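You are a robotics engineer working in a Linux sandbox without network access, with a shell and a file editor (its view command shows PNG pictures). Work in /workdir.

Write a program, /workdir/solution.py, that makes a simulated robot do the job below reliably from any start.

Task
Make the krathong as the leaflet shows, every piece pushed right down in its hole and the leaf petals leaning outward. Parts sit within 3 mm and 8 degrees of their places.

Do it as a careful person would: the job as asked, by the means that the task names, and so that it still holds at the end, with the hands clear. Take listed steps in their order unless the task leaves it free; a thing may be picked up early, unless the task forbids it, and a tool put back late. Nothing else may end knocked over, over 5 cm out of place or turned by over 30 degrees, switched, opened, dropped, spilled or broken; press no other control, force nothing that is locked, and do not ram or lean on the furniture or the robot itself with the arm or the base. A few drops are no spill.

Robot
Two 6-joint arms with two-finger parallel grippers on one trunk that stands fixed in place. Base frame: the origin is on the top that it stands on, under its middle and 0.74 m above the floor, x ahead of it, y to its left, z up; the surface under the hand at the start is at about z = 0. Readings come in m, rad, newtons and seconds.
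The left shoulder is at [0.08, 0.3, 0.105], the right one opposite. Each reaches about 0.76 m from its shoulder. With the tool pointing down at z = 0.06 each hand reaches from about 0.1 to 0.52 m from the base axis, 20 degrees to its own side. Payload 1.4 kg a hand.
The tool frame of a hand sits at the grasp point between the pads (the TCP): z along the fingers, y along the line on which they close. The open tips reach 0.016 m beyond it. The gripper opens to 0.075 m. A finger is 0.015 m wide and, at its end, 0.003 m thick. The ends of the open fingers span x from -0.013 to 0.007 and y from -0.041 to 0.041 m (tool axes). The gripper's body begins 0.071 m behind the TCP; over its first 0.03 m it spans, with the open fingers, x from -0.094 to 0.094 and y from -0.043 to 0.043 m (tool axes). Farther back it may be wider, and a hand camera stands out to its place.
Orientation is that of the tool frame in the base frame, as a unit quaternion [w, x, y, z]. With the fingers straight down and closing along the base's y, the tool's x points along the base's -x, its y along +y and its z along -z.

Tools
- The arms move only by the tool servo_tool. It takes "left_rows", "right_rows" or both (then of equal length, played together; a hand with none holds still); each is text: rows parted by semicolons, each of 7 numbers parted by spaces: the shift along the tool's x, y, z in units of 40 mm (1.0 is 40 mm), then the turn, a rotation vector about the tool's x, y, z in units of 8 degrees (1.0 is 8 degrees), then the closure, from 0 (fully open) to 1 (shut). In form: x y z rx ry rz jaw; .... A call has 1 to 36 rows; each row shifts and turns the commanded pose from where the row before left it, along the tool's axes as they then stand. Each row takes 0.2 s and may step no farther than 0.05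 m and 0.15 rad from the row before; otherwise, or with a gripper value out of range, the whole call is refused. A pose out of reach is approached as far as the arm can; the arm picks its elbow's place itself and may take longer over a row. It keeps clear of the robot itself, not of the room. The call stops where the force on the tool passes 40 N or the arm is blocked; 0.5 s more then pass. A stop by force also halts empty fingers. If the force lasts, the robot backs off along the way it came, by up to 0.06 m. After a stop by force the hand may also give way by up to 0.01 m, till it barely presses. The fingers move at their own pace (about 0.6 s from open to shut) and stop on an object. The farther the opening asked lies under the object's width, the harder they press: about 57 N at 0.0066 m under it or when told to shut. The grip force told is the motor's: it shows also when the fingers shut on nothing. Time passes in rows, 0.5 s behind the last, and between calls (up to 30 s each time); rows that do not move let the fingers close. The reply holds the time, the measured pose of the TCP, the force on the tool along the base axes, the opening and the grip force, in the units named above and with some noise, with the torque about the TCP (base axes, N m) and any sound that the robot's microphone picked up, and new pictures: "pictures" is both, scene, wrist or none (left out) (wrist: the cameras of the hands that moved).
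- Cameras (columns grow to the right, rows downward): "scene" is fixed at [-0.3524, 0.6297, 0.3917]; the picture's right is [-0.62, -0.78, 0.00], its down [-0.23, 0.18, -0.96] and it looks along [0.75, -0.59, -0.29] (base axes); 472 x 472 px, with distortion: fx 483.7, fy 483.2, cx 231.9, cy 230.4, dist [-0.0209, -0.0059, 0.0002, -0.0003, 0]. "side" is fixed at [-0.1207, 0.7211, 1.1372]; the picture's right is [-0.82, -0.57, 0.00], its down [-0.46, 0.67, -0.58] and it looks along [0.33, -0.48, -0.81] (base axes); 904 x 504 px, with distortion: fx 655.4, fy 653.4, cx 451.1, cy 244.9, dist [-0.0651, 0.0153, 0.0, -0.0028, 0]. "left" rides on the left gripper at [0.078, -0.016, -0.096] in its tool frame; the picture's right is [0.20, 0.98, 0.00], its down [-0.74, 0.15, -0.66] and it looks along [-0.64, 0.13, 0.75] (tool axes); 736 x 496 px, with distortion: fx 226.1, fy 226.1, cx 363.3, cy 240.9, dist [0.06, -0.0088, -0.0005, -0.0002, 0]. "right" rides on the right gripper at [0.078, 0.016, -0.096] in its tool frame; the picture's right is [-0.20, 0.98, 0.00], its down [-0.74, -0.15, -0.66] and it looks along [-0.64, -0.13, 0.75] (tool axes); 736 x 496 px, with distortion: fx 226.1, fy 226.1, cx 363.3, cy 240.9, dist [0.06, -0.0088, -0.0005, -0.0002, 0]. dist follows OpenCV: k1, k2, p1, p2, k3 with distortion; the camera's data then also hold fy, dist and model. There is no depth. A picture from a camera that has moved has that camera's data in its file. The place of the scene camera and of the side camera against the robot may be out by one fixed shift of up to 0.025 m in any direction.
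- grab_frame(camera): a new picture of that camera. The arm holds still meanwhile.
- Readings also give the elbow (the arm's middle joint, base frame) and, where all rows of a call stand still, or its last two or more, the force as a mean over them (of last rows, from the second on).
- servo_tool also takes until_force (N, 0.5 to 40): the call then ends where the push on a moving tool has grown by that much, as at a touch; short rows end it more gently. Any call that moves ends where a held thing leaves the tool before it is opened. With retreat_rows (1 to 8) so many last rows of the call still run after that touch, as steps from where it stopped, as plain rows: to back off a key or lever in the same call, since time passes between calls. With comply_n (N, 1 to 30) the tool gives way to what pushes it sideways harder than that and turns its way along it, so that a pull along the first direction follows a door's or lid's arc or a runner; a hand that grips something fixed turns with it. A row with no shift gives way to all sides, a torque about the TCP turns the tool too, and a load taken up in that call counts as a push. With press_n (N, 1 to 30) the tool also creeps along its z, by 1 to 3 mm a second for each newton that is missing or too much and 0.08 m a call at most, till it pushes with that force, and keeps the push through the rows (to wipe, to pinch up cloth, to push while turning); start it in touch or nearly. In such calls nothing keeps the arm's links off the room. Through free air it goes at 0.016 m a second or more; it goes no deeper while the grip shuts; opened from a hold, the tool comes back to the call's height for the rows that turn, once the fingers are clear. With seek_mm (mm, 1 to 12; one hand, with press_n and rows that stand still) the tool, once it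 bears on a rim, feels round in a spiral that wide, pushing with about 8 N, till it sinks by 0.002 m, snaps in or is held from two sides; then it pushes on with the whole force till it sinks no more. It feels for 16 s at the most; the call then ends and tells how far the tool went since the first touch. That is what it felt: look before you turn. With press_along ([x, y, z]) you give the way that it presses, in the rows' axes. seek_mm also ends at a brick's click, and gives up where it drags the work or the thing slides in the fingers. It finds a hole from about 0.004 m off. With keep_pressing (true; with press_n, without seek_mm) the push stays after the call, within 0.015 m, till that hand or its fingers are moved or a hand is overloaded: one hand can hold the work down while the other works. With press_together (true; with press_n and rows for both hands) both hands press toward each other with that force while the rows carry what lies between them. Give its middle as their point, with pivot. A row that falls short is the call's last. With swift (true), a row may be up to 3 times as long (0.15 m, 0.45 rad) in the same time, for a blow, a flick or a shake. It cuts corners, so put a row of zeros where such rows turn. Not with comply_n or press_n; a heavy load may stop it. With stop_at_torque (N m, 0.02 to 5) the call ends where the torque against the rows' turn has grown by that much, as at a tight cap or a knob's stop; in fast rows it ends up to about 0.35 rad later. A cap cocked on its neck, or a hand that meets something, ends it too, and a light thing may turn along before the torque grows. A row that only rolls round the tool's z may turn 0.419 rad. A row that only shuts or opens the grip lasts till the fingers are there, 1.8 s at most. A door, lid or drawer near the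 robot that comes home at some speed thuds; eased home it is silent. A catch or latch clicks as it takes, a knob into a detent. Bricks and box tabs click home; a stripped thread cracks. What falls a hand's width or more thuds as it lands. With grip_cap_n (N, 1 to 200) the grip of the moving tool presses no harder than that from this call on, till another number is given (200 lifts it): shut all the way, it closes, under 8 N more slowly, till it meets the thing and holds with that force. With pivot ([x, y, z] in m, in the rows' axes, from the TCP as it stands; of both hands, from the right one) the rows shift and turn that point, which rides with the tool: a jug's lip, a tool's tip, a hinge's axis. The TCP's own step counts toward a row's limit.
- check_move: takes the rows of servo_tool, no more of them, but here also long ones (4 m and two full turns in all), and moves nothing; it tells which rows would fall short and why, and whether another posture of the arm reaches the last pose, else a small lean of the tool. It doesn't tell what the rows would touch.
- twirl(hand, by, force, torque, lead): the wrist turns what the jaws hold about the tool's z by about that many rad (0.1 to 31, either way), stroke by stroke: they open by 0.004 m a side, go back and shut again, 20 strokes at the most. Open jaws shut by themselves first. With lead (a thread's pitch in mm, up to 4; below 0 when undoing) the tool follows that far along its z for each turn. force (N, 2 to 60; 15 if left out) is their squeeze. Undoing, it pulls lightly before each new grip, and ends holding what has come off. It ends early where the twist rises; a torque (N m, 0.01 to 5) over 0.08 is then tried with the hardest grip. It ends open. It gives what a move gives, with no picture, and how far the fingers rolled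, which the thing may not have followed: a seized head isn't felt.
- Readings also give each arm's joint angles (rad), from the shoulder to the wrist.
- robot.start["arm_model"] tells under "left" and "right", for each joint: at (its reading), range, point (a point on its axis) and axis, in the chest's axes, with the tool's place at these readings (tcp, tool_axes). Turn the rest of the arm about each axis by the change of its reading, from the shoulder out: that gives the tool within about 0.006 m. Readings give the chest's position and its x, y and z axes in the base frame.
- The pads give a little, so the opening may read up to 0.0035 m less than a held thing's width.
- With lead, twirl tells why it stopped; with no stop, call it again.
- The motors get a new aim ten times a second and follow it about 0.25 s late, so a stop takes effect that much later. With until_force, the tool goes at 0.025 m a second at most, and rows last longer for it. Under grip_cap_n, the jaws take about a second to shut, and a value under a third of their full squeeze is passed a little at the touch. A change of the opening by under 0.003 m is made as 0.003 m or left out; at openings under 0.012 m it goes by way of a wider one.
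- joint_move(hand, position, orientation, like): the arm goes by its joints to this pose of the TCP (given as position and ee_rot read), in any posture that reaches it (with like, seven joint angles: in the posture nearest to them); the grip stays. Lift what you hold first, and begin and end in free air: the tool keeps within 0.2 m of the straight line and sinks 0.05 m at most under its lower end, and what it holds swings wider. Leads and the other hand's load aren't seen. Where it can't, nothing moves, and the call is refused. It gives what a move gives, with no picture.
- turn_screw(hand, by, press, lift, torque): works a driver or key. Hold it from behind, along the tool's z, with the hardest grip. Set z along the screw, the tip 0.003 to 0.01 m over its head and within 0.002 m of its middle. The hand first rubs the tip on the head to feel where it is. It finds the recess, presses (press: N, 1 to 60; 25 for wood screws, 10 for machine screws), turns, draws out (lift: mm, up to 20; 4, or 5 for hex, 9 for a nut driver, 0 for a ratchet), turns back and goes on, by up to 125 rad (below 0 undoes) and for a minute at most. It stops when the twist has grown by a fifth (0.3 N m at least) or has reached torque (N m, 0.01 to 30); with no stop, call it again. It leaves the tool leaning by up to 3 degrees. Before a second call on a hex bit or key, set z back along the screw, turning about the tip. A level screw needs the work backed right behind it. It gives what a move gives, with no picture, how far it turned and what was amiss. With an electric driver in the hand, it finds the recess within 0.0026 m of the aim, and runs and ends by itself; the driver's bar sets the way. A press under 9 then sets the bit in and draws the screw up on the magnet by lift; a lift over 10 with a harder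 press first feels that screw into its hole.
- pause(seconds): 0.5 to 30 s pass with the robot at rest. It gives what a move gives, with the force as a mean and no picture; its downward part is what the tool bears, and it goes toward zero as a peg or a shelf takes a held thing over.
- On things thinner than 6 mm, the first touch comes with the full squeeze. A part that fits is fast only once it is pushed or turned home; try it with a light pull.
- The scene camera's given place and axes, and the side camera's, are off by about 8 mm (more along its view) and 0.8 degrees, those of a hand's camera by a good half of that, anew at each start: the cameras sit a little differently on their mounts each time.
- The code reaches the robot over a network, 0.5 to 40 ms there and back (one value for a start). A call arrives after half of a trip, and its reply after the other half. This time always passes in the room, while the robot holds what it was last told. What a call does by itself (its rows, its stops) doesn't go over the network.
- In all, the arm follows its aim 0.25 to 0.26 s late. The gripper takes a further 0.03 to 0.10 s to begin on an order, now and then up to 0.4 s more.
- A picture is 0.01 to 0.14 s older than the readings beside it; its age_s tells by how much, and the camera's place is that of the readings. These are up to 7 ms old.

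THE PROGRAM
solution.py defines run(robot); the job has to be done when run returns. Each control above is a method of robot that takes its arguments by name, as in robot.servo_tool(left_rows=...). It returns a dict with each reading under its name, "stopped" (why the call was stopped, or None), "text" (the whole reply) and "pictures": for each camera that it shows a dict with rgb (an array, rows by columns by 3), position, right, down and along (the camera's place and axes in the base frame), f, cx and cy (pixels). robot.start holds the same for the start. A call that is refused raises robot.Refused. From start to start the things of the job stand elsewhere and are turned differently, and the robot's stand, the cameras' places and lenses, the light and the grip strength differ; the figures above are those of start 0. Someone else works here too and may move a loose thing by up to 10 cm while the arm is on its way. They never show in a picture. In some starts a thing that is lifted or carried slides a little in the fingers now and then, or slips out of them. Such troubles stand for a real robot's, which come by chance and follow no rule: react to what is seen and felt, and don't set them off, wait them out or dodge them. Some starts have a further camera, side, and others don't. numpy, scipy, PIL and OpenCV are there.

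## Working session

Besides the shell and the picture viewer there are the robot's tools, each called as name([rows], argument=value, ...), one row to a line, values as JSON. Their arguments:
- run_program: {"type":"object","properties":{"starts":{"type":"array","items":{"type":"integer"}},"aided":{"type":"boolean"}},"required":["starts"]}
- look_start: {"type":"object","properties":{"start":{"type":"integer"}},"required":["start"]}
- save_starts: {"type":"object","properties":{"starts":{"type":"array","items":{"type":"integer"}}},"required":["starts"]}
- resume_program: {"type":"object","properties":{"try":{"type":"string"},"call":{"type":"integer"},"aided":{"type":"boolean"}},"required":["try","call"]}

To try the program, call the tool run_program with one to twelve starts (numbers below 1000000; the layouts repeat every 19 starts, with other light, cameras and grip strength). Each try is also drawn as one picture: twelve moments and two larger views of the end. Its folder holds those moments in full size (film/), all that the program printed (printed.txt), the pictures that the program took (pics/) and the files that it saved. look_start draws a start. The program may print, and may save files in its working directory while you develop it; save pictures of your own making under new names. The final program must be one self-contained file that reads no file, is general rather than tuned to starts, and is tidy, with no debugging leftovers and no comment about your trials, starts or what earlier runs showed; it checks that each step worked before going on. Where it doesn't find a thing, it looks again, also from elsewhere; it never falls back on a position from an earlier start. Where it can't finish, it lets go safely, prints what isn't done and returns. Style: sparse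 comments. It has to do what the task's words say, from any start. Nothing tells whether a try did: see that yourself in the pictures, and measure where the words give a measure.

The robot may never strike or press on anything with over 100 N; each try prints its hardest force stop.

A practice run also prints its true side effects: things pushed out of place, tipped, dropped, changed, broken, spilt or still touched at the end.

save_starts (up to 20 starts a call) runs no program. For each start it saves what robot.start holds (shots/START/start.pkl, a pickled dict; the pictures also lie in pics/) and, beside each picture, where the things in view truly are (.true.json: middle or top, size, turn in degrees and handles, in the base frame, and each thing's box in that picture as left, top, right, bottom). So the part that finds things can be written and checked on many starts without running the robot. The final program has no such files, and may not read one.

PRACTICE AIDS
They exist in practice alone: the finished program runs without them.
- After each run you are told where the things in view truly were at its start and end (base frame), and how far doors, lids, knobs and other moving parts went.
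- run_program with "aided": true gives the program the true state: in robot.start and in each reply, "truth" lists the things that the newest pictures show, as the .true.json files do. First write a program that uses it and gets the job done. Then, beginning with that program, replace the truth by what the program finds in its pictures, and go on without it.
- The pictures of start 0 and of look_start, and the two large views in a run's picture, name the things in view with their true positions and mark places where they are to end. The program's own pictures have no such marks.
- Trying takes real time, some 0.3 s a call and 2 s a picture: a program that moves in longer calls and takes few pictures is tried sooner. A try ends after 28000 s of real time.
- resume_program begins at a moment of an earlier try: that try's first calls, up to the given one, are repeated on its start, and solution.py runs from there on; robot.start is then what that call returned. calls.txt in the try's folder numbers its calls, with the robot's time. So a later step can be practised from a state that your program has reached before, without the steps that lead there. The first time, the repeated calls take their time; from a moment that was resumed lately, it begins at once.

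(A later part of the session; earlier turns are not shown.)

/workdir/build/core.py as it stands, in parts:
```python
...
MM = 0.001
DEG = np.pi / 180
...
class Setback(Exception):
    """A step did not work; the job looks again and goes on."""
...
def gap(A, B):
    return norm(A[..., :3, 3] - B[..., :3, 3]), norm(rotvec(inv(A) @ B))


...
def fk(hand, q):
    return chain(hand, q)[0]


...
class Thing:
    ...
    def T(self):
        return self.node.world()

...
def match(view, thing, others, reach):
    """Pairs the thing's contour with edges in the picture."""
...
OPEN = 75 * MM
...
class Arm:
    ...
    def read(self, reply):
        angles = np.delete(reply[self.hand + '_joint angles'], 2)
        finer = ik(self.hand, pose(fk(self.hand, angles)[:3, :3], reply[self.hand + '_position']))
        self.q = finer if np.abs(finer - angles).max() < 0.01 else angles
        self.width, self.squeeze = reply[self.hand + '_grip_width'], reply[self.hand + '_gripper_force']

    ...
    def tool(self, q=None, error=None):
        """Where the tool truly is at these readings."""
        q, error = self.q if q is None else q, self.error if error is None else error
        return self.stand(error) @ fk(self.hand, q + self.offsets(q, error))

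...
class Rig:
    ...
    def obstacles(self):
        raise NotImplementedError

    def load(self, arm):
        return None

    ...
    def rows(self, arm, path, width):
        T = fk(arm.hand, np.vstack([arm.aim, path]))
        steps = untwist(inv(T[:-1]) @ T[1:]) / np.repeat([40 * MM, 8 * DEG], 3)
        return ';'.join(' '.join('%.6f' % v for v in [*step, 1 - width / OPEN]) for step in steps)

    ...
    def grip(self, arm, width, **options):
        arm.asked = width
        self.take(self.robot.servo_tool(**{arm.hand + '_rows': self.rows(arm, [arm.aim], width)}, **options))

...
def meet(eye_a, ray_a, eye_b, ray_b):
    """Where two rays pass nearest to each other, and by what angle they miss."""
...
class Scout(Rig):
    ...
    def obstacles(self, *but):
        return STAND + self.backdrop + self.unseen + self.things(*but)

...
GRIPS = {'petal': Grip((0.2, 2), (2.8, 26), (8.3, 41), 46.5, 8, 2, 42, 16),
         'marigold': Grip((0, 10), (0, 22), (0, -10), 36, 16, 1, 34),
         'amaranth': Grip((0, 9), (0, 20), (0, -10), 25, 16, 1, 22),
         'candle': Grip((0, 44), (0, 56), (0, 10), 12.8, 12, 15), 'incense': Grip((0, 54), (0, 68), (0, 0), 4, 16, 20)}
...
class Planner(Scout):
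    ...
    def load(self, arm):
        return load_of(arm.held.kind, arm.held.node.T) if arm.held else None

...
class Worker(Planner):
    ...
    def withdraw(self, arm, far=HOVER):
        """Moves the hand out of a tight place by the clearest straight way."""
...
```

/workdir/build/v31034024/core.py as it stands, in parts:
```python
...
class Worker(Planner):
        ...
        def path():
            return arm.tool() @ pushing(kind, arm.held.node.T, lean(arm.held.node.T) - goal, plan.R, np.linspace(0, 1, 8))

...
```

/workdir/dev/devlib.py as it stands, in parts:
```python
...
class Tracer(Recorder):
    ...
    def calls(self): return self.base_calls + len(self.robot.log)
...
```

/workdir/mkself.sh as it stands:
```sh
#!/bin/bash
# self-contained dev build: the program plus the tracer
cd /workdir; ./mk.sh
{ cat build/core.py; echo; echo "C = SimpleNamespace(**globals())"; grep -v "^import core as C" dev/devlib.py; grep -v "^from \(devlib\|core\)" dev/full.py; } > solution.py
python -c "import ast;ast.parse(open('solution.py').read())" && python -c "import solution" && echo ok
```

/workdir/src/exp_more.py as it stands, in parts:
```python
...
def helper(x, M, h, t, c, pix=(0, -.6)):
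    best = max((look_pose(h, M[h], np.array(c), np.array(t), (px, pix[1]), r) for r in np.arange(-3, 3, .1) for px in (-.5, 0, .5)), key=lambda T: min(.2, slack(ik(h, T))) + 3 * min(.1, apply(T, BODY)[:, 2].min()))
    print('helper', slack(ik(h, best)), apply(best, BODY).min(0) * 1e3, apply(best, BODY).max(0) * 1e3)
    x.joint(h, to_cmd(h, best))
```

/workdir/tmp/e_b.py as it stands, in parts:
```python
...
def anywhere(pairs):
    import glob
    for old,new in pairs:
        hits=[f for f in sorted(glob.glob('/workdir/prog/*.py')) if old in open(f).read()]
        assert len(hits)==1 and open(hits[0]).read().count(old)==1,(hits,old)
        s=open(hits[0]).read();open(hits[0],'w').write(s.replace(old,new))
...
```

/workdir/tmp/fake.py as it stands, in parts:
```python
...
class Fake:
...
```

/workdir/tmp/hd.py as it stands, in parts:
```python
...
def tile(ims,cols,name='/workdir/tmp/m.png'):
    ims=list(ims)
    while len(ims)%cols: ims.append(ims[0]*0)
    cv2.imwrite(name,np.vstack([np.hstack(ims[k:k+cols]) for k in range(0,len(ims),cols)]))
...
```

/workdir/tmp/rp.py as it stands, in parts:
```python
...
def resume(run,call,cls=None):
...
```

```bash
cd /workdir && p(){ echo "== $1"; awk -v a=$2 -v b=$3 '$1>=a && $1<=b' runs/051_start$1/log.txt | cut -c1-175; }; p 75 465 545; p 43 535 585; p 31 520 560; p 54 460 500; p 31 715 770
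```

```text
== 75
471   fix ama q0.83 moved [-0.0 -0.2 -0.0|-0.3 -1.2 -0.7] dr 1.0 sh0.81/156
478   fix ama q0.82 moved [-0.1 -0.1 -0.0|-0.1 -0.2 -0.0] dr 0.8 sh0.78/107
489   closed amaranth False s35.1/0.0 s23.2/0.6 s35.4/0.1 s32.2/0.0 s0.0/5.0
490 !! SETBACK the fingers missed the amaranth < work_on pick pick
506   closer [ 0.32 -0.19  0.02] (0.06,) [('can', '0.67', 0), ('ama', '0.44', 89)]
524   closer [ 0.32 -0.19  0.02] (0.13,) [('can', '0.89', 0), ('ama', '0.72', 89)]
525 == pick amaranth [ 0.33 -0.41  0.03] tilt 0 by right  lean -22 risk 0.4 cost 0.8 (1063 s, cpu 102, 296 MB)
528   fix ama q-0.38 moved [0.4 -0.0 0.0|0.0 0.1 -0.0] dr 0.7 sh0.74/164
528 !! SETBACK the amaranth is not where it was < work_on pick pick refit
542   closer [ 0.33 -0.41  0.03] (0.06,) [('inc', '0.72', 2), ('inc', '0.50', 0), ('inc', '0.45', 0), ('ama', '0.67', 62)]
543 == pick amaranth [ 0.28 -0.2   0.01] tilt 89 by right  lean 59 risk 1.7 cost 3.9 (1111 s, cpu 107, 296 MB)
== 43
538   fix-seated 4 q0.82 n109 [0.2 0.0 -0.7|0.3 0.8 0.4]
539 == pick amaranth [ 0.42 -0.42  0.03] tilt 0 by right  lean 8 risk 0.4 cost 1.1 (1202 s, cpu 104, 293 MB)
544   fix ama q0.75 moved [-0.5 -0.5 0.0|0.1 -0.1 0.7] dr 1.2 sh0.78/218
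549   fix ama q0.64 moved [0.1 0.4 0.0|0.0 0.1 1.2] dr 0.5 sh0.73/205
560   closed amaranth False s34.6/0.1 s31.6/0.1 s34.6/0.2 s31.6/0.1 s21.6/4.5 s35.3/0.0 s0.0/26.8
561 !! SETBACK the fingers missed the amaranth < work_on pick pick
581   closer [ 0.42 -0.42  0.03] (0.06,) [('can', '0.66', 0), ('inc', '0.82', 2), ('inc', '0.65', 2), ('inc', '0.64', 2), ('ama', '0.80', 69)]
582 == pick amaranth [ 0.43 -0.46  0.02] tilt 69 by right  lean 33 risk 1.8 cost 3.1 (1264 s, cpu 109, 293 MB)
== 31
520   fix ama q0.71 moved [0.5 -0.4 -0.0|0.1 0.1 0.0] dr 2.5 sh0.82/38
525   fix ama q0.85 moved [-0.1 0.1 -0.0|0.0 0.6 -0.8] dr 1.2 sh0.80/41
540   closed amaranth False s35.1/0.0 s22.2/5.2 s35.1/0.0 s23.2/10.2 s34.7/0.2 s31.6/0.0 s34.7/0.0 s31.6/0.0 s0.0/39.3
541 !! SETBACK the fingers missed the amaranth < work_on pick pick
== 54
463   fix-seated 5 q0.62 n124 [0.2 -0.3 -0.6|0.0 0.0 -0.3]
464 == pick amaranth [ 0.41 -0.44  0.03] tilt 0 by right  lean -26 risk 0.5 cost 0.9 (1072 s, cpu 90, 293 MB)
467   fix ama q0.64 moved [0.1 -0.9 0.0|0.1 0.5 -0.1] dr 0.7 sh0.82/169
472   fix ama q0.67 moved [-0.1 -0.1 0.1|-0.5 0.2 -1.7] dr 0.5 sh0.78/161
483   closed amaranth False s35.0/0.1 s22.0/4.0 s34.7/0.0 s31.8/0.0 s0.0/38.6
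484 !! SETBACK the fingers missed the amaranth < work_on pick pick
== 31
716   fix ama q0.53 moved [-1.6 -0.8 0.1|-2.2 3.9 0.2] dr 0.2 0.4 hole 23.9|5.3 tip [2.8 2.4 7.4] s0.67 w21.9 f0.9 l-8 sh0.97/239,0.13/10
720   fix ama q0.52 moved [-1.6 -0.6 0.7|-2.6 5.6 -0.0] dr 0.3 0.5 hole 22.4|6.3 tip [4.3 0.8 6. ] s0.37 w21.9 f1.5 l-5 sh0.97/233,0.44/10
724   fix ama q0.59 moved [-3.4 -1.4 -1.3|-3.8 7.5 -0.5] dr 0.3 0.8 hole 19.3|8.5 tip [5.9 1.8 2.7] s0.18 w21.9 f1.0 l-1 sh0.98/230,0.22/10
734   fix ama q0.58 moved [0.1 0.0 0.3|-0.5 0.4 0.3] dr 0.2 0.6 hole 20.7|0.9 tip [ 0.4 -1.2  4.3] s0.15 w21.9 f1.5 l0 sh0.99/233,0.09/10
747 !! SETBACK the amaranth has left the fingers < work_on carry_on set_in set_in check_hold check_hold
765   closer [0.34 0.03 0.07] (0.06,) [('pet', '0.86', 96), ('ama', '0.76', 0)]
765 ++ SEATED 4 amaranth
766 == pick petal [0.37 0.39 0.06] tilt 0 by left  lean -27 risk 0.2 cost 3.2 (1596 s, cpu 127, 295 MB)
770   fix pet q0.74 moved [-0.5 -0.6 -0.2|-0.7 -0.5 -0.5] dr 0.6 sh0.81/135
```

```bash
cd /workdir && awk '$1>=1640 && $1<=1692' runs/051_start52/log.txt | cut -c1-170; ls runs/051_start52/fits | awk -F_ '$1>=1700 && $1<=1790' | tr '\n' ' '; grep -n "incense" prog/c_model.py; cat dev/full.py | head -70
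```

```text
1646   closed incense True s3.7/17.8
1651   fix inc q0.57 moved [0.0 0.0 0.0|0.0 0.0 0.0] dr 0.0 w3.7 f18.5 l-33 
1652 == set incense in 17 by right lean -33 (4056 s, cpu 295, 294 MB)
1657   fix inc q0.48 moved [0.0 0.0 0.0|0.0 0.0 0.0] dr 0.8 hole 25.0|0.8 tip [3.6 5.4 7.8] s5.50 w3.7 f17.7 l-33 sh1.00/16,0.90/354
1661   fix inc q0.62 moved [-0.6 0.1 2.4|-0.2 1.1 0.0] dr 0.9 0.2 hole 27.5|1.6 tip [ 4.5  5.  10.2] s0.22 w3.7 f17.8 l-33 sh0.88/23,0.82/848
1671   fix inc q0.63 moved [0.2 0.1 0.2|-0.1 -0.1 -0.0] dr 0.6 0.3 hole 25.7|0.5 tip [-0.5  1.6  9.2] s0.14 w3.7 f18.3 l-33 sh0.95/23,0.84/881
1683   fix inc q0.61 moved [-0.1 0.1 0.3|-0.5 -0.0 -0.1] dr 0.3 0.6 hole 12.3|0.5 tip [ 0.4 -0.1 -4.1] s0.19 w3.7 f18.6 l-32 sh0.62/8,0.83/860
1687   fix inc q0.57 moved [0.1 0.3 -0.3|0.6 -0.1 -0.0] dr 0.3 0.6 hole 1.1|0.3 tip [  0.3   0.2 -15.3] s0.27 w4.0 f18.9 l-33 sh0.75/8,0.82/819
1688 ++ SEATED 17 incense
1692   fix-seated 17 q0.65 n210 [-0.1 0.2 1.2|-0.3 -1.3 0.1]
1705r.jpg 1717r.jpg 1723r.jpg 1727l.jpg 1727r.jpg 1733l.jpg 1733r.jpg 1739l.jpg 1739r.jpg 1749l.jpg 1749r.jpg 1754r.jpg 1764r.jpg 1772l.jpg 1772r.jpg 1778l.jpg 1778r.jpg 1784l.jpg 1784r.jpg 58:         + circle_of('petal', 81 * MM, 9) + circle_of('candle', 0, 1) + circle_of('incense', 27 * MM, 3))
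60:          'incense': ring(2.15 * MM, n=8),
88:    'incense': [('red', lathe([(2.08, -18.4), (2.08, 13.5)], 10)), ('tan', lathe([(2.02, 13.5), (2.02, 105.2)], 10))]}
99:    for ends in zip(np.roll(band, -1, 0), band) if kind == 'incense' else ():
108:                   (85 * MM, 250 * MM, ['incense'] * 3 + ['candle'], 60 * MM)]}
from devlib import *
from core import *
class Dev(Tracer, Job):
    def look_around(self):
        super().look_around(); self.checkpoint('mapped %s' % {k: self.missing(k) for k in COUNTS}); dump(self)
def run(robot):
    S = begin(Dev, robot)
    try: S.make()
    except Exception: traceback.print_exc()
    S.checkpoint('end'); pickle.dump(S.robot.log, open('calls.pkl', 'wb'))
```

```bash
cd /workdir && python -c "
import cv2,numpy as np
n=['1717r','1723r','1727l','1727r','1733l','1733r','1739l','1739r','1749l','1749r','1772l','1772r']
ims=[cv2.imread('runs/051_start52/fits/%s.jpg'%k) for k in n]
print([i.shape for i in ims][:2])
ims=[cv2.resize(i,(380,380)) for i in ims]
for i,k in zip(ims,n): cv2.putText(i,k,(4,16),0,.6,(255,255,255),2)
cv2.imwrite('tmp/m.png',np.vstack([np.hstack(ims[k:k+4]) for k in range(0,12,4)]))
"; sed -n 60,140p prog/c_model.py
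```

```text
[(240, 240, 3), (240, 240, 3)]
          'incense': ring(2.15 * MM, n=8),
          'petal': MM * np.array([[10.25, -2.35, 0], [10.25, 2.35, 0], [-10.25, 2.35, 0], [-10.25, -2.35, 0]])}


@functools.lru_cache(None)
def base_shape(filled=()):
    marks = [(apply(T, MOUTHS[kind]), EZ, 'dark') for k, (kind, T) in enumerate(HOLES) if k not in filled]
    return Shape([Solid(lathe([(BASE_RADIUS, -BASE_TOP), (BASE_RADIUS, 0)], 36))], marks)


def mirrored(half):
    half = np.array(half, float)
    return np.vstack([half, half[::-1] * [-1, 1, 1]])


# A piece's frame is that of its hole when it is right down. Parts are given in mm.
PETAL_LAYERS = [[(17, 3.4, 0.7), (16.9, 5, 12.3), (1.3, 15.8, 49.3)], [(9.5, 4.6, 0.8), (9.3, 6.6, 12.5), (0.5, 12.2, 30.3)],
                [(17.5, -3.7, 0.5), (16.5, 0.5, 25.4)], [(9.9, -4.7, 0.7), (8.8, -2, 17.3)]]
PARTS = {
    'petal': [('green', box((-10, -1.5, -16.4), (10, 1.5, 1))),
              ('green', mirrored([(23.2, -2.3, 0), (23.2, 2.3, 0), (23.4, 1, 27.5), (23.4, 4.9, 27.5),
                                  (2.3, 16.1, 64.2), (2.3, 18.3, 64.2)])),
              ('white', lathe([(2, -3.2), (3.6, -0.7), (2.9, 1.6), (0.4, 4.1)], 8) + [0, 19.1, 67.4])],
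    'marigold': [('green', lathe([(3.1, -16), (3.1, 2)], 10)), ('green', lathe([(5.2, 0.3), (7.8, 5)], 10)),
                 ('orange', lathe([(7, 5), (16.6, 9.5), (18.8, 14.2), (17, 21.5), (9.8, 26.8), (3, 28.7)], 14))],
    'amaranth': [('green', lathe([(2.55, -16.2), (2.55, 2)], 10)), ('green', lathe([(2.55, -1.5), (6.2, 3.6)], 10)),
                 ('purple', lathe([(5.3, 2.3), (12.2, 9.1), (13.1, 13.6), (10.9, 20.3), (6.2, 25.8)], 12))],
    'candle': [('yellow', lathe([(6.4, -18), (6.4, 72.4)], 14)), ('white', lathe([(1, 72.4), (1, 81)], 6))],
    'incense': [('red', lathe([(2.08, -18.4), (2.08, 13.5)], 10)), ('tan', lathe([(2.02, 13.5), (2.02, 105.2)], 10))]}


@functools.lru_cache(None)
def piece_shape(kind, squash=1.0):
    """A piece, narrowed along its x as in a grip."""
    scale, marks = MM * np.array([squash, 1, 1]), []
    for k, layer in enumerate(PETAL_LAYERS if kind == 'petal' else ()):
        corners = mirrored(layer)[::-1 if k < 2 else 1] * scale
        marks.append((corners, unit(np.cross(corners, np.roll(corners, -1, 0)).sum(0)), 'light'))
    band = ring(2.05 * MM, 13.5 * MM, 24)
    for ends in zip(np.roll(band, -1, 0), band) if kind == 'incense' else ():
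        marks.append((np.array(ends), unit(sum(ends) * [1, 1, 0]), 'band'))
    return Shape([Solid(points * scale, colour) for colour, points in PARTS[kind]], marks)


BOARD, RACK_TOP = MM * np.array([137, 150, 8.5]), 28.5 * MM
# A rack's bars: place, length, the kind of each hole, and the holes' spacing.
RACKS = {'left': [(x * MM, 250 * MM, ['petal'] * 3, 85 * MM) for x in (-85, 0, 85)],
         'right': [(-85 * MM, 230 * MM, ['marigold'] * 3, 80 * MM), (0, 230 * MM, ['amaranth'] * 3, 80 * MM),
                   (85 * MM, 250 * MM, ['incense'] * 3 + ['candle'], 60 * MM)]}


def rack_holes(side):
    return [(kind, pose(turn(EZ, -np.pi / 2), (x, (k - (len(kinds) - 1) / 2) * spacing, RACK_TOP)))
            for x, _, kinds, spacing in RACKS[side] for k, kind in enumerate(kinds)]


@functools.lru_cache(None)
def rack_shape(side):
    tops = [np.array([[1, 1, 0], [-1, 1, 0], [-1, -1, 0], [1, -1, 0]]) * [13 * MM, length / 2, 0] + [x, 0, RACK_TOP]
            for x, length, _, _ in RACKS[side]]
    solids = [Solid(box(-BOARD * [1, 1, 0], BOARD), 'pale')] + [Solid(np.vstack([top, top * [1, 1, 0]])) for top in tops]
    marks = [(top, EZ, 'light') for top in tops] + [(apply(T, MOUTHS[kind]), EZ, 'dark') for kind, T in rack_holes(side)]
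    return Shape(solids, marks, 7 * MM)


class Holder(Thing):
    """The base or a rack."""

    def __init__(self, shape, holes, T, spread=None):
        super().__init__(shape, T, spread)
        self.holes = holes


def block(low, high, T=np.eye(4)):
    return Thing(Shape([Solid(box(low, high))]), T)


# The trunk's pole and foot, and the arms' plates and feet.
STAND = [Thing(Shape([Solid(lathe([(r, 0), (r, top)], 8) - 0.03 * EX)])) for r, top in ((0.025, 1), (0.055, 0.07))]
STAND += [block((0.025, y - half, -0.01), (0.097, y + half, top))
          for y in (-0.3, 0.3) for half, top in ((0.1, 0.015), (0.035, 0.06))]
```

View /workdir/tmp/m.png

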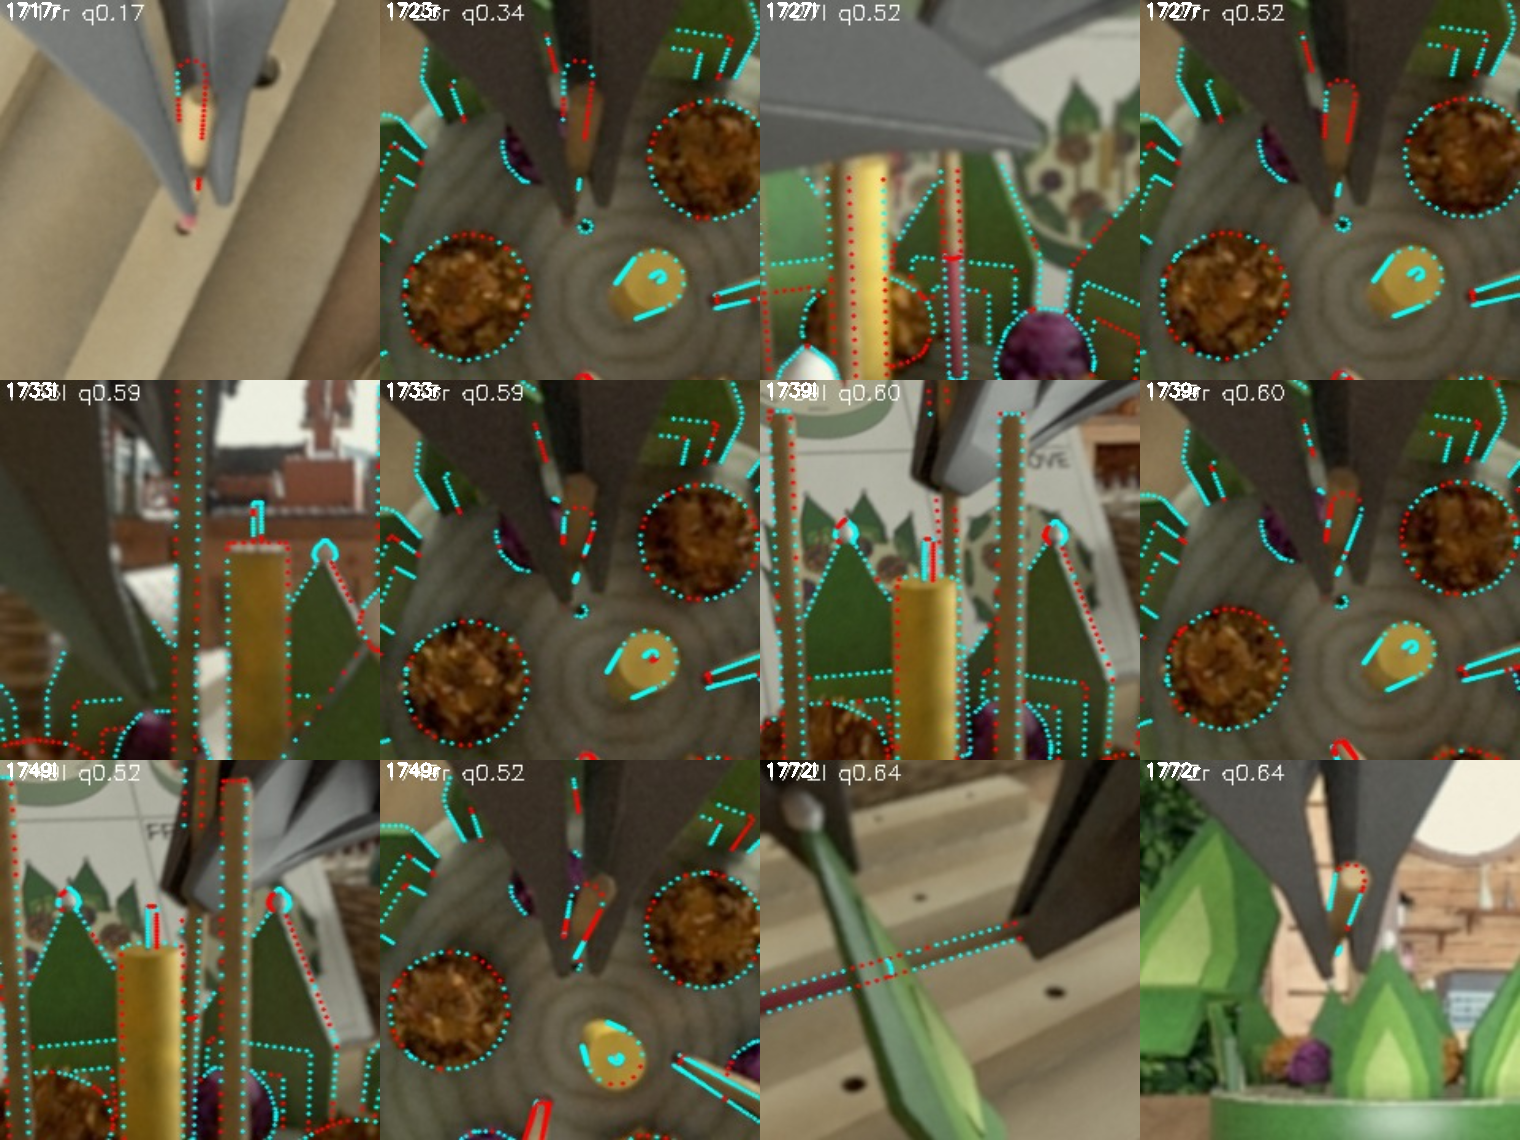

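```bash
cd /workdir && python - <<'E'
import glob,re,numpy as np
n=0;tot=0
for f in sorted(glob.glob('runs/05[01]_start*/log.txt')+glob.glob('runs/048_start*/log.txt')+glob.glob('runs/046_start*/log.txt')):
    seq=[];mode=''
    for l in open(f):
        m=re.match(r'(\d+) == (\w+) (\w+)',l)
        if m:
            mode=m.group(2)+' '+m.group(3)
            tot+= mode=='set incense'
        m=re.match(r'(\d+)\s+fix inc q(\S+) moved \[(.*?)\|(.*?)\]',l)
        if m and mode=='set incense':
            d=np.array(m.group(3).split(),float);r=np.array(m.group(4).split(),float)
            if abs(d[2])>2.5 or np.abs(r).max()>3: seq.append('%s q%s z%.1f r%.1f'%(m.group(1),m.group(2),d[2],np.abs(r).max()))
    if seq: print(f[5:17],seq)
print(tot)
E
grep -n "def evidence" -A14 prog/*.py | cut -d- -f3- | cut -c1-160; grep -n "def quality" -A10 prog/*.py | cut -d- -f3- | cut -c1-160
```

```text
046_start23/ ['1653 q0.73 z0.8 r3.7']
048_start40/ ['1861 q0.59 z2.8 r1.2']
050_start24/ ['2766 q0.72 z3.4 r1.6']
050_start36/ ['1733 q0.67 z2.6 r0.8']
051_start19/ ['563 q0.74 z2.9 r0.5', '1838 q0.69 z-0.2 r6.4']
051_start52/ ['1586 q0.69 z2.9 r3.0', '1733 q0.59 z5.1 r5.6', '1739 q0.60 z2.9 r1.8', '1749 q0.52 z8.2 r1.4']
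051_start54/ ['1963 q0.72 z0.3 r7.7']
92
prog/f_find.py:146:def evidence(matches, piece, doubt):
    """What speaks for a piece's pose; parts that it puts out of sight add nothing."""
    colours = np.unique(piece.shape.colours)
    parts = np.array([agreement(matches, piece, [colour]) for colour in colours])
    return (parts[:, 0] - 0.3 - doubt) @ (parts[:, 1] * np.where(np.isin(colours, BLOSSOMS), 0.3, 1))


def fitted(views, kind, T, others, upright=False):
    """A piece moved from T onto the pictures' edges. Its quality is less where it lacks its tint, floats or sinks."""
    piece = Piece(kind, T, ((4 * MM, 4 * MM, 0.5 * MM), (DEG, DEG, 4 * DEG)) if upright else (6 * MM, 12 * DEG))
    piece.quality = quality(fit(views, [piece], others, (5, 3, 2, 1.5), [view.node for view in views]), piece)
    piece.upright = upright
    if kind != 'incense':
        piece.quality -= max(0.4 - tint_share(views, piece), 0)
    if not upright:
prog/f_find.py:140:def quality(matches, piece):
    """How well a piece's parts and marks lie on the edges: each colour counts by the root of its length."""
    parts = np.array([agreement(matches, piece, [colour]) for colour in np.unique(piece.shape.colours)])
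    return parts[:, 0] @ np.sqrt(parts[:, 1]) / (np.sqrt(parts[:, 1]).sum() + 1)


def evidence(matches, piece, doubt):
    """What speaks for a piece's pose; parts that it puts out of sight add nothing."""
    colours = np.unique(piece.shape.colours)
    parts = np.array([agreement(matches, piece, [colour]) for colour in colours])
    return (parts[:, 0] - 0.3 - doubt) @ (parts[:, 1] * np.where(np.isin(colours, BLOSSOMS), 0.3, 1))
```

```bash
cd /workdir/tmp && python - <<'E'
from e_b import anywhere
anywhere([
("""        if not arm.held and arm.asked < arm.width - 5 * MM:
            self.grip(arm, arm.asked)
""",""),
("""    def refit(self, arm, piece):
""",'''    def spread(self, arm, width):
        """Sets the opening of empty fingers, after drawing them back from anything that they would meet."""
        widths = np.linspace(arm.width, width, 8)
        for _ in range(4):
            room = self.room(arm, np.tile(arm.q, (len(widths), 1)), widths, self.obstacles())
            if room.min() > min(room[0] - MM, 7 * MM):
                break
            self.withdraw(arm, 25 * MM)
        else:
            raise Setback('no room to move the %s fingers' % arm.hand)
        arm.asked = width
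        if width < arm.width - 5 * MM:
            self.grip(arm, width)

    def refit(self, arm, piece):
'''),
("""        arm.asked, self.attempt = plan.width, piece.T @ plan.G
""","""        self.attempt = piece.T @ plan.G
        self.spread(arm, plan.width)
"""),
("""        arm.asked, self.attempt = plan.width, plan.path[0]
""","""        self.attempt = plan.path[0]
        self.spread(arm, plan.width)
"""),
("""        self.grip(helper, GRIPS[kind].fork)
""","""        self.spread(helper, GRIPS[kind].fork)
"""),
("""        helper.asked = OPEN
""","""        self.spread(helper, OPEN)
"""),
("0.06 + gap(guess, before)[1] / (800 * DEG)","0.06 + 0.1 * thin + gap(guess, before)[1] / (800 * DEG)"),
("least + 0.05 * np.abs(path","least + 0.08 * np.abs(path"),
])
E
cd /workdir; ./mk.sh; grep -n "spread" build/core.py | cut -c1-140; cat dev/devlib.py | head -120
```

```text
282:    """A pose under estimation, with what is known of it beforehand. Without a spread it is fixed."""
284:    def __init__(self, T, spread=None, parent=None):
286:        self.reset(T, spread)
288:    def reset(self, T, spread=None, pivot=np.zeros(3)):
290:        if spread is not None:
291:            sigma = np.concatenate([np.broadcast_to(s, 3) for s in spread])
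296:    def loosen(self, spread, pivot=np.zeros(3)):
297:        """Takes the last fit as what is known, less sure by the spread."""
298:        self.reset(self.T, spread, pivot)
311:    def __init__(self, shape, T=np.eye(4), spread=None, parent=None):
312:        self.shape, self.node = shape, Node(T, spread, parent)
382:    def renew(self, T=None, spread=(1.5 * MM, 0.25 * DEG)):
383:        self.node = Node(self.arm.tool(self.q) if T is None else T, spread)
662:    def __init__(self, shape, holes, T, spread=None):
663:        super().__init__(shape, T, spread)
1229:    def __init__(self, kind, T, spread=(6 * MM, 12 * DEG)):
1230:        super().__init__(piece_shape(kind), T, spread)
2269:    def spread(self, arm, width):
2385:        self.spread(arm, plan.width)
2415:        self.spread(arm, plan.width)
2444:        self.spread(helper, GRIPS[kind].fork)
2475:        self.spread(helper, OPEN)
"""Practice-only helpers: plain dumps of what the program saw."""
import pickle, time, traceback, cv2, numpy as np
import core as C
def one_thread():
    import ctypes
        L = ctypes.CDLL(lib)
        for name in ('openblas_set_num_threads', 'openblas_set_num_threads64_', 'scipy_openblas_set_num_threads', 'scipy_openblas_set_num_threads64_'):
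            if hasattr(L, name): getattr(L, name)(1)
    cv2.setNumThreads(1)
try: one_thread()
except Exception as e: print('threads', e)
np.set_printoptions(precision=2, suppress=True, linewidth=170)
def png(rgb): return cv2.imencode('.png', np.ascontiguousarray(rgb), [cv2.IMWRITE_PNG_COMPRESSION, 1])[1]
def plain_start(start):
    s = dict(start); s['pictures'] = {h: dict(start['pictures'][h]) for h in ('left', 'right')}
    return s
class Recorder:
    """Mixin: notes every picture with both arms' readings."""
    def look(self, arm, *a):
        view = super().look(arm, *a)
        view.note = dict(hand=arm.hand, q={a.hand: a.q for a in self.arms}, width={a.hand: a.width for a in self.arms})
        if not getattr(self, 'mapped', False): self.__dict__.setdefault('shots', []).append(dict(view.note, png=png(view.rgb)))
        return view
def state(S):
    """The map as plain data."""
    return dict(start=plain_start(S.robot.start), error={a.hand: a.error for a in S.arms}, gains={a.hand: a.gains for a in S.arms},
                mount={a.hand: a.given_mount for a in S.arms},
                base=S.base.T if S.base else None, racks=[r.T for r in S.racks], backdrop=[(b.shape.points, b.T) for b in S.backdrop],
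                loose=[(p.kind, p.T, p.quality, p.upright) for p in S.loose], seated={k: (p.kind, p.node.T) for k, p in S.seated.items()},
                held={a.hand: a.held and (a.held.kind, a.held.node.T) for a in S.arms},
                q={a.hand: a.q for a in S.arms}, aim={a.hand: a.aim for a in S.arms}, asked={a.hand: a.asked for a in S.arms},
                extra={k: getattr(S, k) for k in getattr(S, 'KEEP', ())}, lag={a.hand: (a.drift, a.lead) for a in S.arms})
def set_state(S, d):
    for a in S.arms:
        a.error, a.gains, a.given_mount = d['error'][a.hand], d['gains'][a.hand], d['mount'][a.hand]
        a.q, a.aim, a.asked = d['q'][a.hand], d['aim'][a.hand], d['asked'][a.hand]
        if d['lag'][a.hand] is not None: a.drift, a.lead = d['lag'][a.hand]
    S.base = C.Holder(C.base_shape(tuple(sorted(d['seated']))), C.HOLES, d['base']); S.unseen = []
    S.racks = [C.Holder(C.rack_shape(s), C.rack_holes(s), T) for s, T in zip(C.SIDE, d['racks'])]
    S.backdrop = [C.Thing(C.Shape([C.Solid(P)]), T) for P, T in d['backdrop']]; S.loose = []; S.backdrop[0] = C.post(d['backdrop'][0][0][:, 1].min())
    for kind, T, quality, upright in d['loose']:
        S.loose.append(C.Piece(kind, T)); S.loose[-1].quality, S.loose[-1].upright = quality, upright
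    for k, (kind, T) in d['seated'].items():
        S.seated[k] = C.Piece(kind, T); S.seated[k].node.parent = S.base.node
    for p in S.loose: p.node.cover = np.diag(np.repeat([5e-4, .02], 3) ** 2)
    for k, v in d['extra'].items(): setattr(S, k, v)
def dump(S, name='map.pkl'):
    pickle.dump(dict(state(S), shots=S.shots, surveyed=getattr(S, 'surveyed', len(S.views))), open(name, 'wb')); S.mapped = True; S.shots = []
def replay(S, s):
    for a in S.arms: a.q, a.width = s['q'][a.hand], s['width'][a.hand]
    a = getattr(S, s['hand']); o = S.other(a)
    return C.View(a, cv2.imdecode(s['png'], 1), a.blockers(3) + o.blockers())
def restore(path, cls=None, views=True):
    d = pickle.load(open(path, 'rb'))
    class R: start = d['start']
    S = (cls or C.Scout)(R()); set_state(S, d); S.shots = d['shots']
    if views:
        V = [replay(S, s) for s in d['shots']]; S.views, S.later = V[:d['surveyed']], V[d['surveyed']:]
    for a in S.arms: a.q, a.width = d['q'][a.hand], d['asked'][a.hand]
    return S
class Logged:
    """Wraps the robot: keeps every reply, prints the stops."""
    def __init__(self, robot):
        self.robot, self.start, self.Refused, self.log = robot, robot.start, robot.Refused, []
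    def __getattr__(self, name):
        def call(**k):
            r = getattr(self.robot, name)(**k)
            self.log.append((name, k, {a: b for a, b in r.items() if a not in ('pictures', 'text')}))
            why = r.get('stopped') or next((v for a, v in r.items() if 'out of reach' in a), None)
            if name == 'joint_move': print('  call', len(self.log), 'joint_move', k['hand'])
            if why and name == 'servo_tool':
                h = 'left' if 'left_rows' in k else 'right'
                print('  call', len(self.log), h, str(why)[:90], np.delete(r[h + '_joint angles'], 2), np.round(r[h + '_ft_force']))
            return r
        return call
def crop(view, things, t, half=.05, n=240, gamma=.7, others=None):
    Cm = view.camera(); d = np.asarray(t) - Cm[:3, 3]; R = C.frame(d, np.cross(d, C.EZ + [1e-3, 0, 0])); g = np.linspace(-half, half, n); X_, Y_ = np.meshgrid(g, g)
    W = np.asarray(t) + X_[..., None] * R[:, 0] + Y_[..., None] * R[:, 1]
    im = cv2.remap(np.ascontiguousarray((view.rgb * view.arm.gains)[..., ::-1]).astype(np.float32), view.pixel(W).astype(np.float32), None, cv2.INTER_CUBIC)
    im = (255 * (im.clip(0, 255) / 255.) ** gamma).astype(np.uint8); ff = C.norm(d) * (n - 1) / 2 / half
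    for tg in things:
        m = C.match(view, tg, others or things, 2)
        if m is None: continue
        p = (C.apply(tg.T, m.P) - Cm[:3, 3]) @ R; uv = p[:, :2] / p[:, 2:] * ff + (n - 1) / 2
        for u, w, e in zip(uv, m.weight, m.miss):
            if np.abs(u).max() < 3000: cv2.circle(im, (int(round(u[0] * 16)), int(round(u[1] * 16))), 12, (255, 255, 0) if w > .3 and abs(e) < 1.2 else (0, 0, 255), -1, cv2.LINE_AA, 4)
    return im
def six(T): x = C.untwist(T); return '[%.1f %.1f %.1f|%.1f %.1f %.1f]' % (*x[:3] * 1e3, *np.degrees(x[3:]))
class Tracer(Recorder):
    """Mixin: a log of the steps in log.txt, crops of every fit in fits/, and a state to resume from at each step."""
    base_calls = 0
    def calls(self): return self.base_calls + len(self.robot.log)
    def say(self, *a):
        with open('log.txt', 'a') as f: print('%d' % self.calls(), *a, file=f)
    def checkpoint(self, what):
        import os; os.makedirs('states', exist_ok=True)
        if self.robot.log and self.robot.log[-1][0] != 'servo_tool': self.grip(self.left, self.left.asked)
        pickle.dump(dict(state(self), calls=self.calls()), open('states/%04d.pkl' % self.calls(), 'wb')); self.say('==', what, '(%.0f s, cpu %.0f, %d MB)' % (time.time() - self.t0, time.process_time(), __import__('resource').getrusage(0).ru_maxrss / 1024))
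    quiet = False
    def search(self, views):
        self.__dict__.setdefault('surveyed', len(views)); return super().search(views)
    def fix(self, arms, pieces, holders=()):
        before = [p.node.T for p in pieces]; seen = super().fix(arms, pieces, holders)
        seen.drawn = [*holders, *(self.seated.values() if self.base in holders else ()), *pieces]
        if pieces and not self.quiet: self.note(seen, pieces[0], before[0])
        return seen
    def gone(self, matches, holder):
        out = super().gone(matches, holder); a = C.agreement(matches, holder, ['dark', 'light']); self.share = 'sh%.2f/%d' % a
        if holder is self.base and self.seated:
            b = np.array([C.agreement(matches, p, ['green', 'yellow']) for p in self.seated.values()]); self.share += ',%.2f/%d' % (b[:, 0] @ b[:, 1] / max(b[:, 1].sum(), 1), b[:, 1].sum())
        if out: self.say('  gone', self.holders().index(holder), self.share)
        return out
    share = ''
    def note(self, seen, p, before):
        import os; os.makedirs('fits', exist_ok=True)
        at = C.apply(p.T, [0, 0, .015 if p.kind != 'incense' else .03])
        for v in seen.views:
            im = crop(v, seen.drawn, at, .055 if p.kind == 'petal' else .045, others=seen.others); cv2.putText(im, '%d%s q%.2f' % (self.calls(), v.arm.hand[0], p.quality), (2, 12), 0, .45, (255, 255, 255))
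            cv2.imwrite('fits/%04d%s.jpg' % (self.calls(), v.arm.hand[0]), im, [cv2.IMWRITE_JPEG_QUALITY, 92])
```

```bash
cd /workdir/tmp && sed -i 's/self\.spread(/self.set_opening(/; s/def spread(self, arm, width)/def set_opening(self, arm, width)/' ../prog/i_work.py && python - <<'E'
from e_b import anywhere
anywhere([("""        arm.asked = width
        if width < arm.width - 5 * MM:
            self.grip(arm, width)
""","""        arm.asked = width
        if width < widths[0] - 5 * MM:
            self.grip(arm, width)
            if arm.width > width + 2.5 * MM and arm.squeeze > 15:
                self.grip(arm, widths[0])
                raise Setback('something is between the %s fingers' % arm.hand)
""")])
E
cd ..; ./mk.sh; cd tmp; cat fake.py | head -50; python - <<'E'
import pickle,glob,numpy as np
# what do empty fingers read just after they are narrowed?
out=[]
for f in glob.glob('/workdir/runs/051_start*/calls.pkl'):
    L=pickle.load(open(f,'rb'));w={'left':.075,'right':.075}
    for i,(n,k,r) in enumerate(L):
        if n!='servo_tool': continue
        h='left' if 'left_rows' in k else 'right';rows=k[h+'_rows'].split(';');a=(1-float(rows[-1].split()[-1]))*.075
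        if len(rows)==1 and 'grip_cap_n' not in k and a<w[h]-.005: out.append((round((r[h+'_grip_width']-a)*1e3,1),round(r[h+'_gripper_force'],1),round(a*1e3),f[-12:-10],i+1))
        w[h]=r[h+'_grip_width']
print(len(out),sorted(out)[::-1][:12])
E
```

```text
"""A kinematic stand-in for the robot: follows rows exactly, gives blank pictures."""
import pickle,numpy as np
class Fake:
    class Refused(Exception): pass
    def __init__(s,C,n):
        s.C=C;s.start=pickle.load(open(f'/workdir/shots/{n}/start.pkl','rb'));s.T={};s.w={};s.calls=0;s.rows=0
        for h in ('left','right'): s.T[h]=C.fk(h,np.delete(s.start[h+'_joint angles'],2));s.w[h]=.075
    def reply(s):
        r={'stopped':None}
        for h in s.T:
            r[h+'_position']=s.T[h][:3,3];r[h+'_joint angles']=np.insert(s.C.ik(h,s.T[h]),2,0);r[h+'_grip_width']=s.w[h];r[h+'_gripper_force']=0
        return r
    def servo_tool(s,**k):
        s.calls+=1
        for h in s.T:
            for row in k.get(h+'_rows','').split(';'):
                if not row: continue
                v=np.array(row.split(),float);x=v[:6]*np.repeat([.04,np.radians(8)],3);s.rows+=1
                assert np.linalg.norm(x[:3])<.05 and np.linalg.norm(x[3:])<.15,x
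                s.T[h]=s.T[h]@s.C.twist(x);s.w[h]=.075*(1-v[6])
        return s.reply()
    def grab_frame(s,camera): return {'pictures':{camera:s.start['pictures'][camera]}}
153 [(12.3, 10.8, 0, '31', 2128), (12.3, 10.8, 0, '31', 2075), (12.3, 10.6, 0, '31', 2073), (12.3, 10.2, 0, '31', 2090), (12.3, 10.2, 0, '31', 2063), (12.3, 10.2, 0, '31', 2061), (12.3, 10.0, 0, '31', 2092), (12.3, 9.9, 0, '31', 2059), (12.2, 10.4, 0, '29', 1742), (12.2, 10.4, 0, '29', 1740), (12.2, 10.1, 0, '29', 1744), (12.1, 12.4, 0, '52', 1512)]
```

```bash
cd /workdir/tmp && python - <<'E'
import pickle,glob,numpy as np
out=[]
for f in glob.glob('/workdir/runs/051_start*/calls.pkl'):
    L=pickle.load(open(f,'rb'));w={'left':.075,'right':.075};A=dict(w)
    for i,(n,k,r) in enumerate(L):
        if n!='servo_tool': continue
        h='left' if 'left_rows' in k else 'right';rows=k[h+'_rows'].split(';');a=(1-float(rows[-1].split()[-1]))*.075
        if len(rows)==1 and 'grip_cap_n' not in k and a<w[h]-.005 and a<A[h]-.001: out.append((round((r[h+'_grip_width']-a)*1e3,1),round(r[h+'_gripper_force'],1),round(a*1e3),f[-12:-10],i+1))
        w[h]=r[h+'_grip_width'];A[h]=a
print(len(out),sorted(out)[::-1][:8])
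E
cat > w1.py <<'E'
from rp import *
from fake import Fake
import core as C
S=resume('051_start52',1755,Job)
for i in range(1755,1757):
    n,k,r=S.tape.log[i]
    if n=='servo_tool':
        for a in S.arms: a.read(r)
F=Fake(C,0);F.check_move=lambda **k:{}
for a in S.arms: a.aim=a.q;F.T[a.hand]=fk(a.hand,a.q);F.w[a.hand]=a.width
S.robot=F;arm=S.left
print(arm.tool()[:3,3],arm.width);S.set_opening(arm,0);print(arm.tool()[:3,3],arm.width,F.calls,S.room(arm,arm.q[None],0,S.obstacles()))
E
python w1.py
```

```text
138 [(4.3, 60.2, 0, '52', 1758), (0.9, 0.1, 4, '75', 1623), (0.8, 0.1, 16, '19', 1442), (0.5, 1.0, 16, '43', 1225), (0.5, 0.1, 62, '29', 1590), (0.5, 0.1, 55, '29', 845), (0.5, 0.1, 16, '75', 2049), (0.5, 0.0, 60, '56', 509)]
[0.22 0.06 0.09] 0.0744
[0.21 0.06 0.14] 0.0 3 [0.02]
```

```bash
cd /workdir && sed -i 's/if arm.width > width + 2.5 \* MM and arm.squeeze > 15/if arm.width > width + 2 * MM and arm.squeeze > 15/' prog/i_work.py && ./mkself.sh && rm -rf prog_052 && cp -r prog prog_052
```

```text
ok
```

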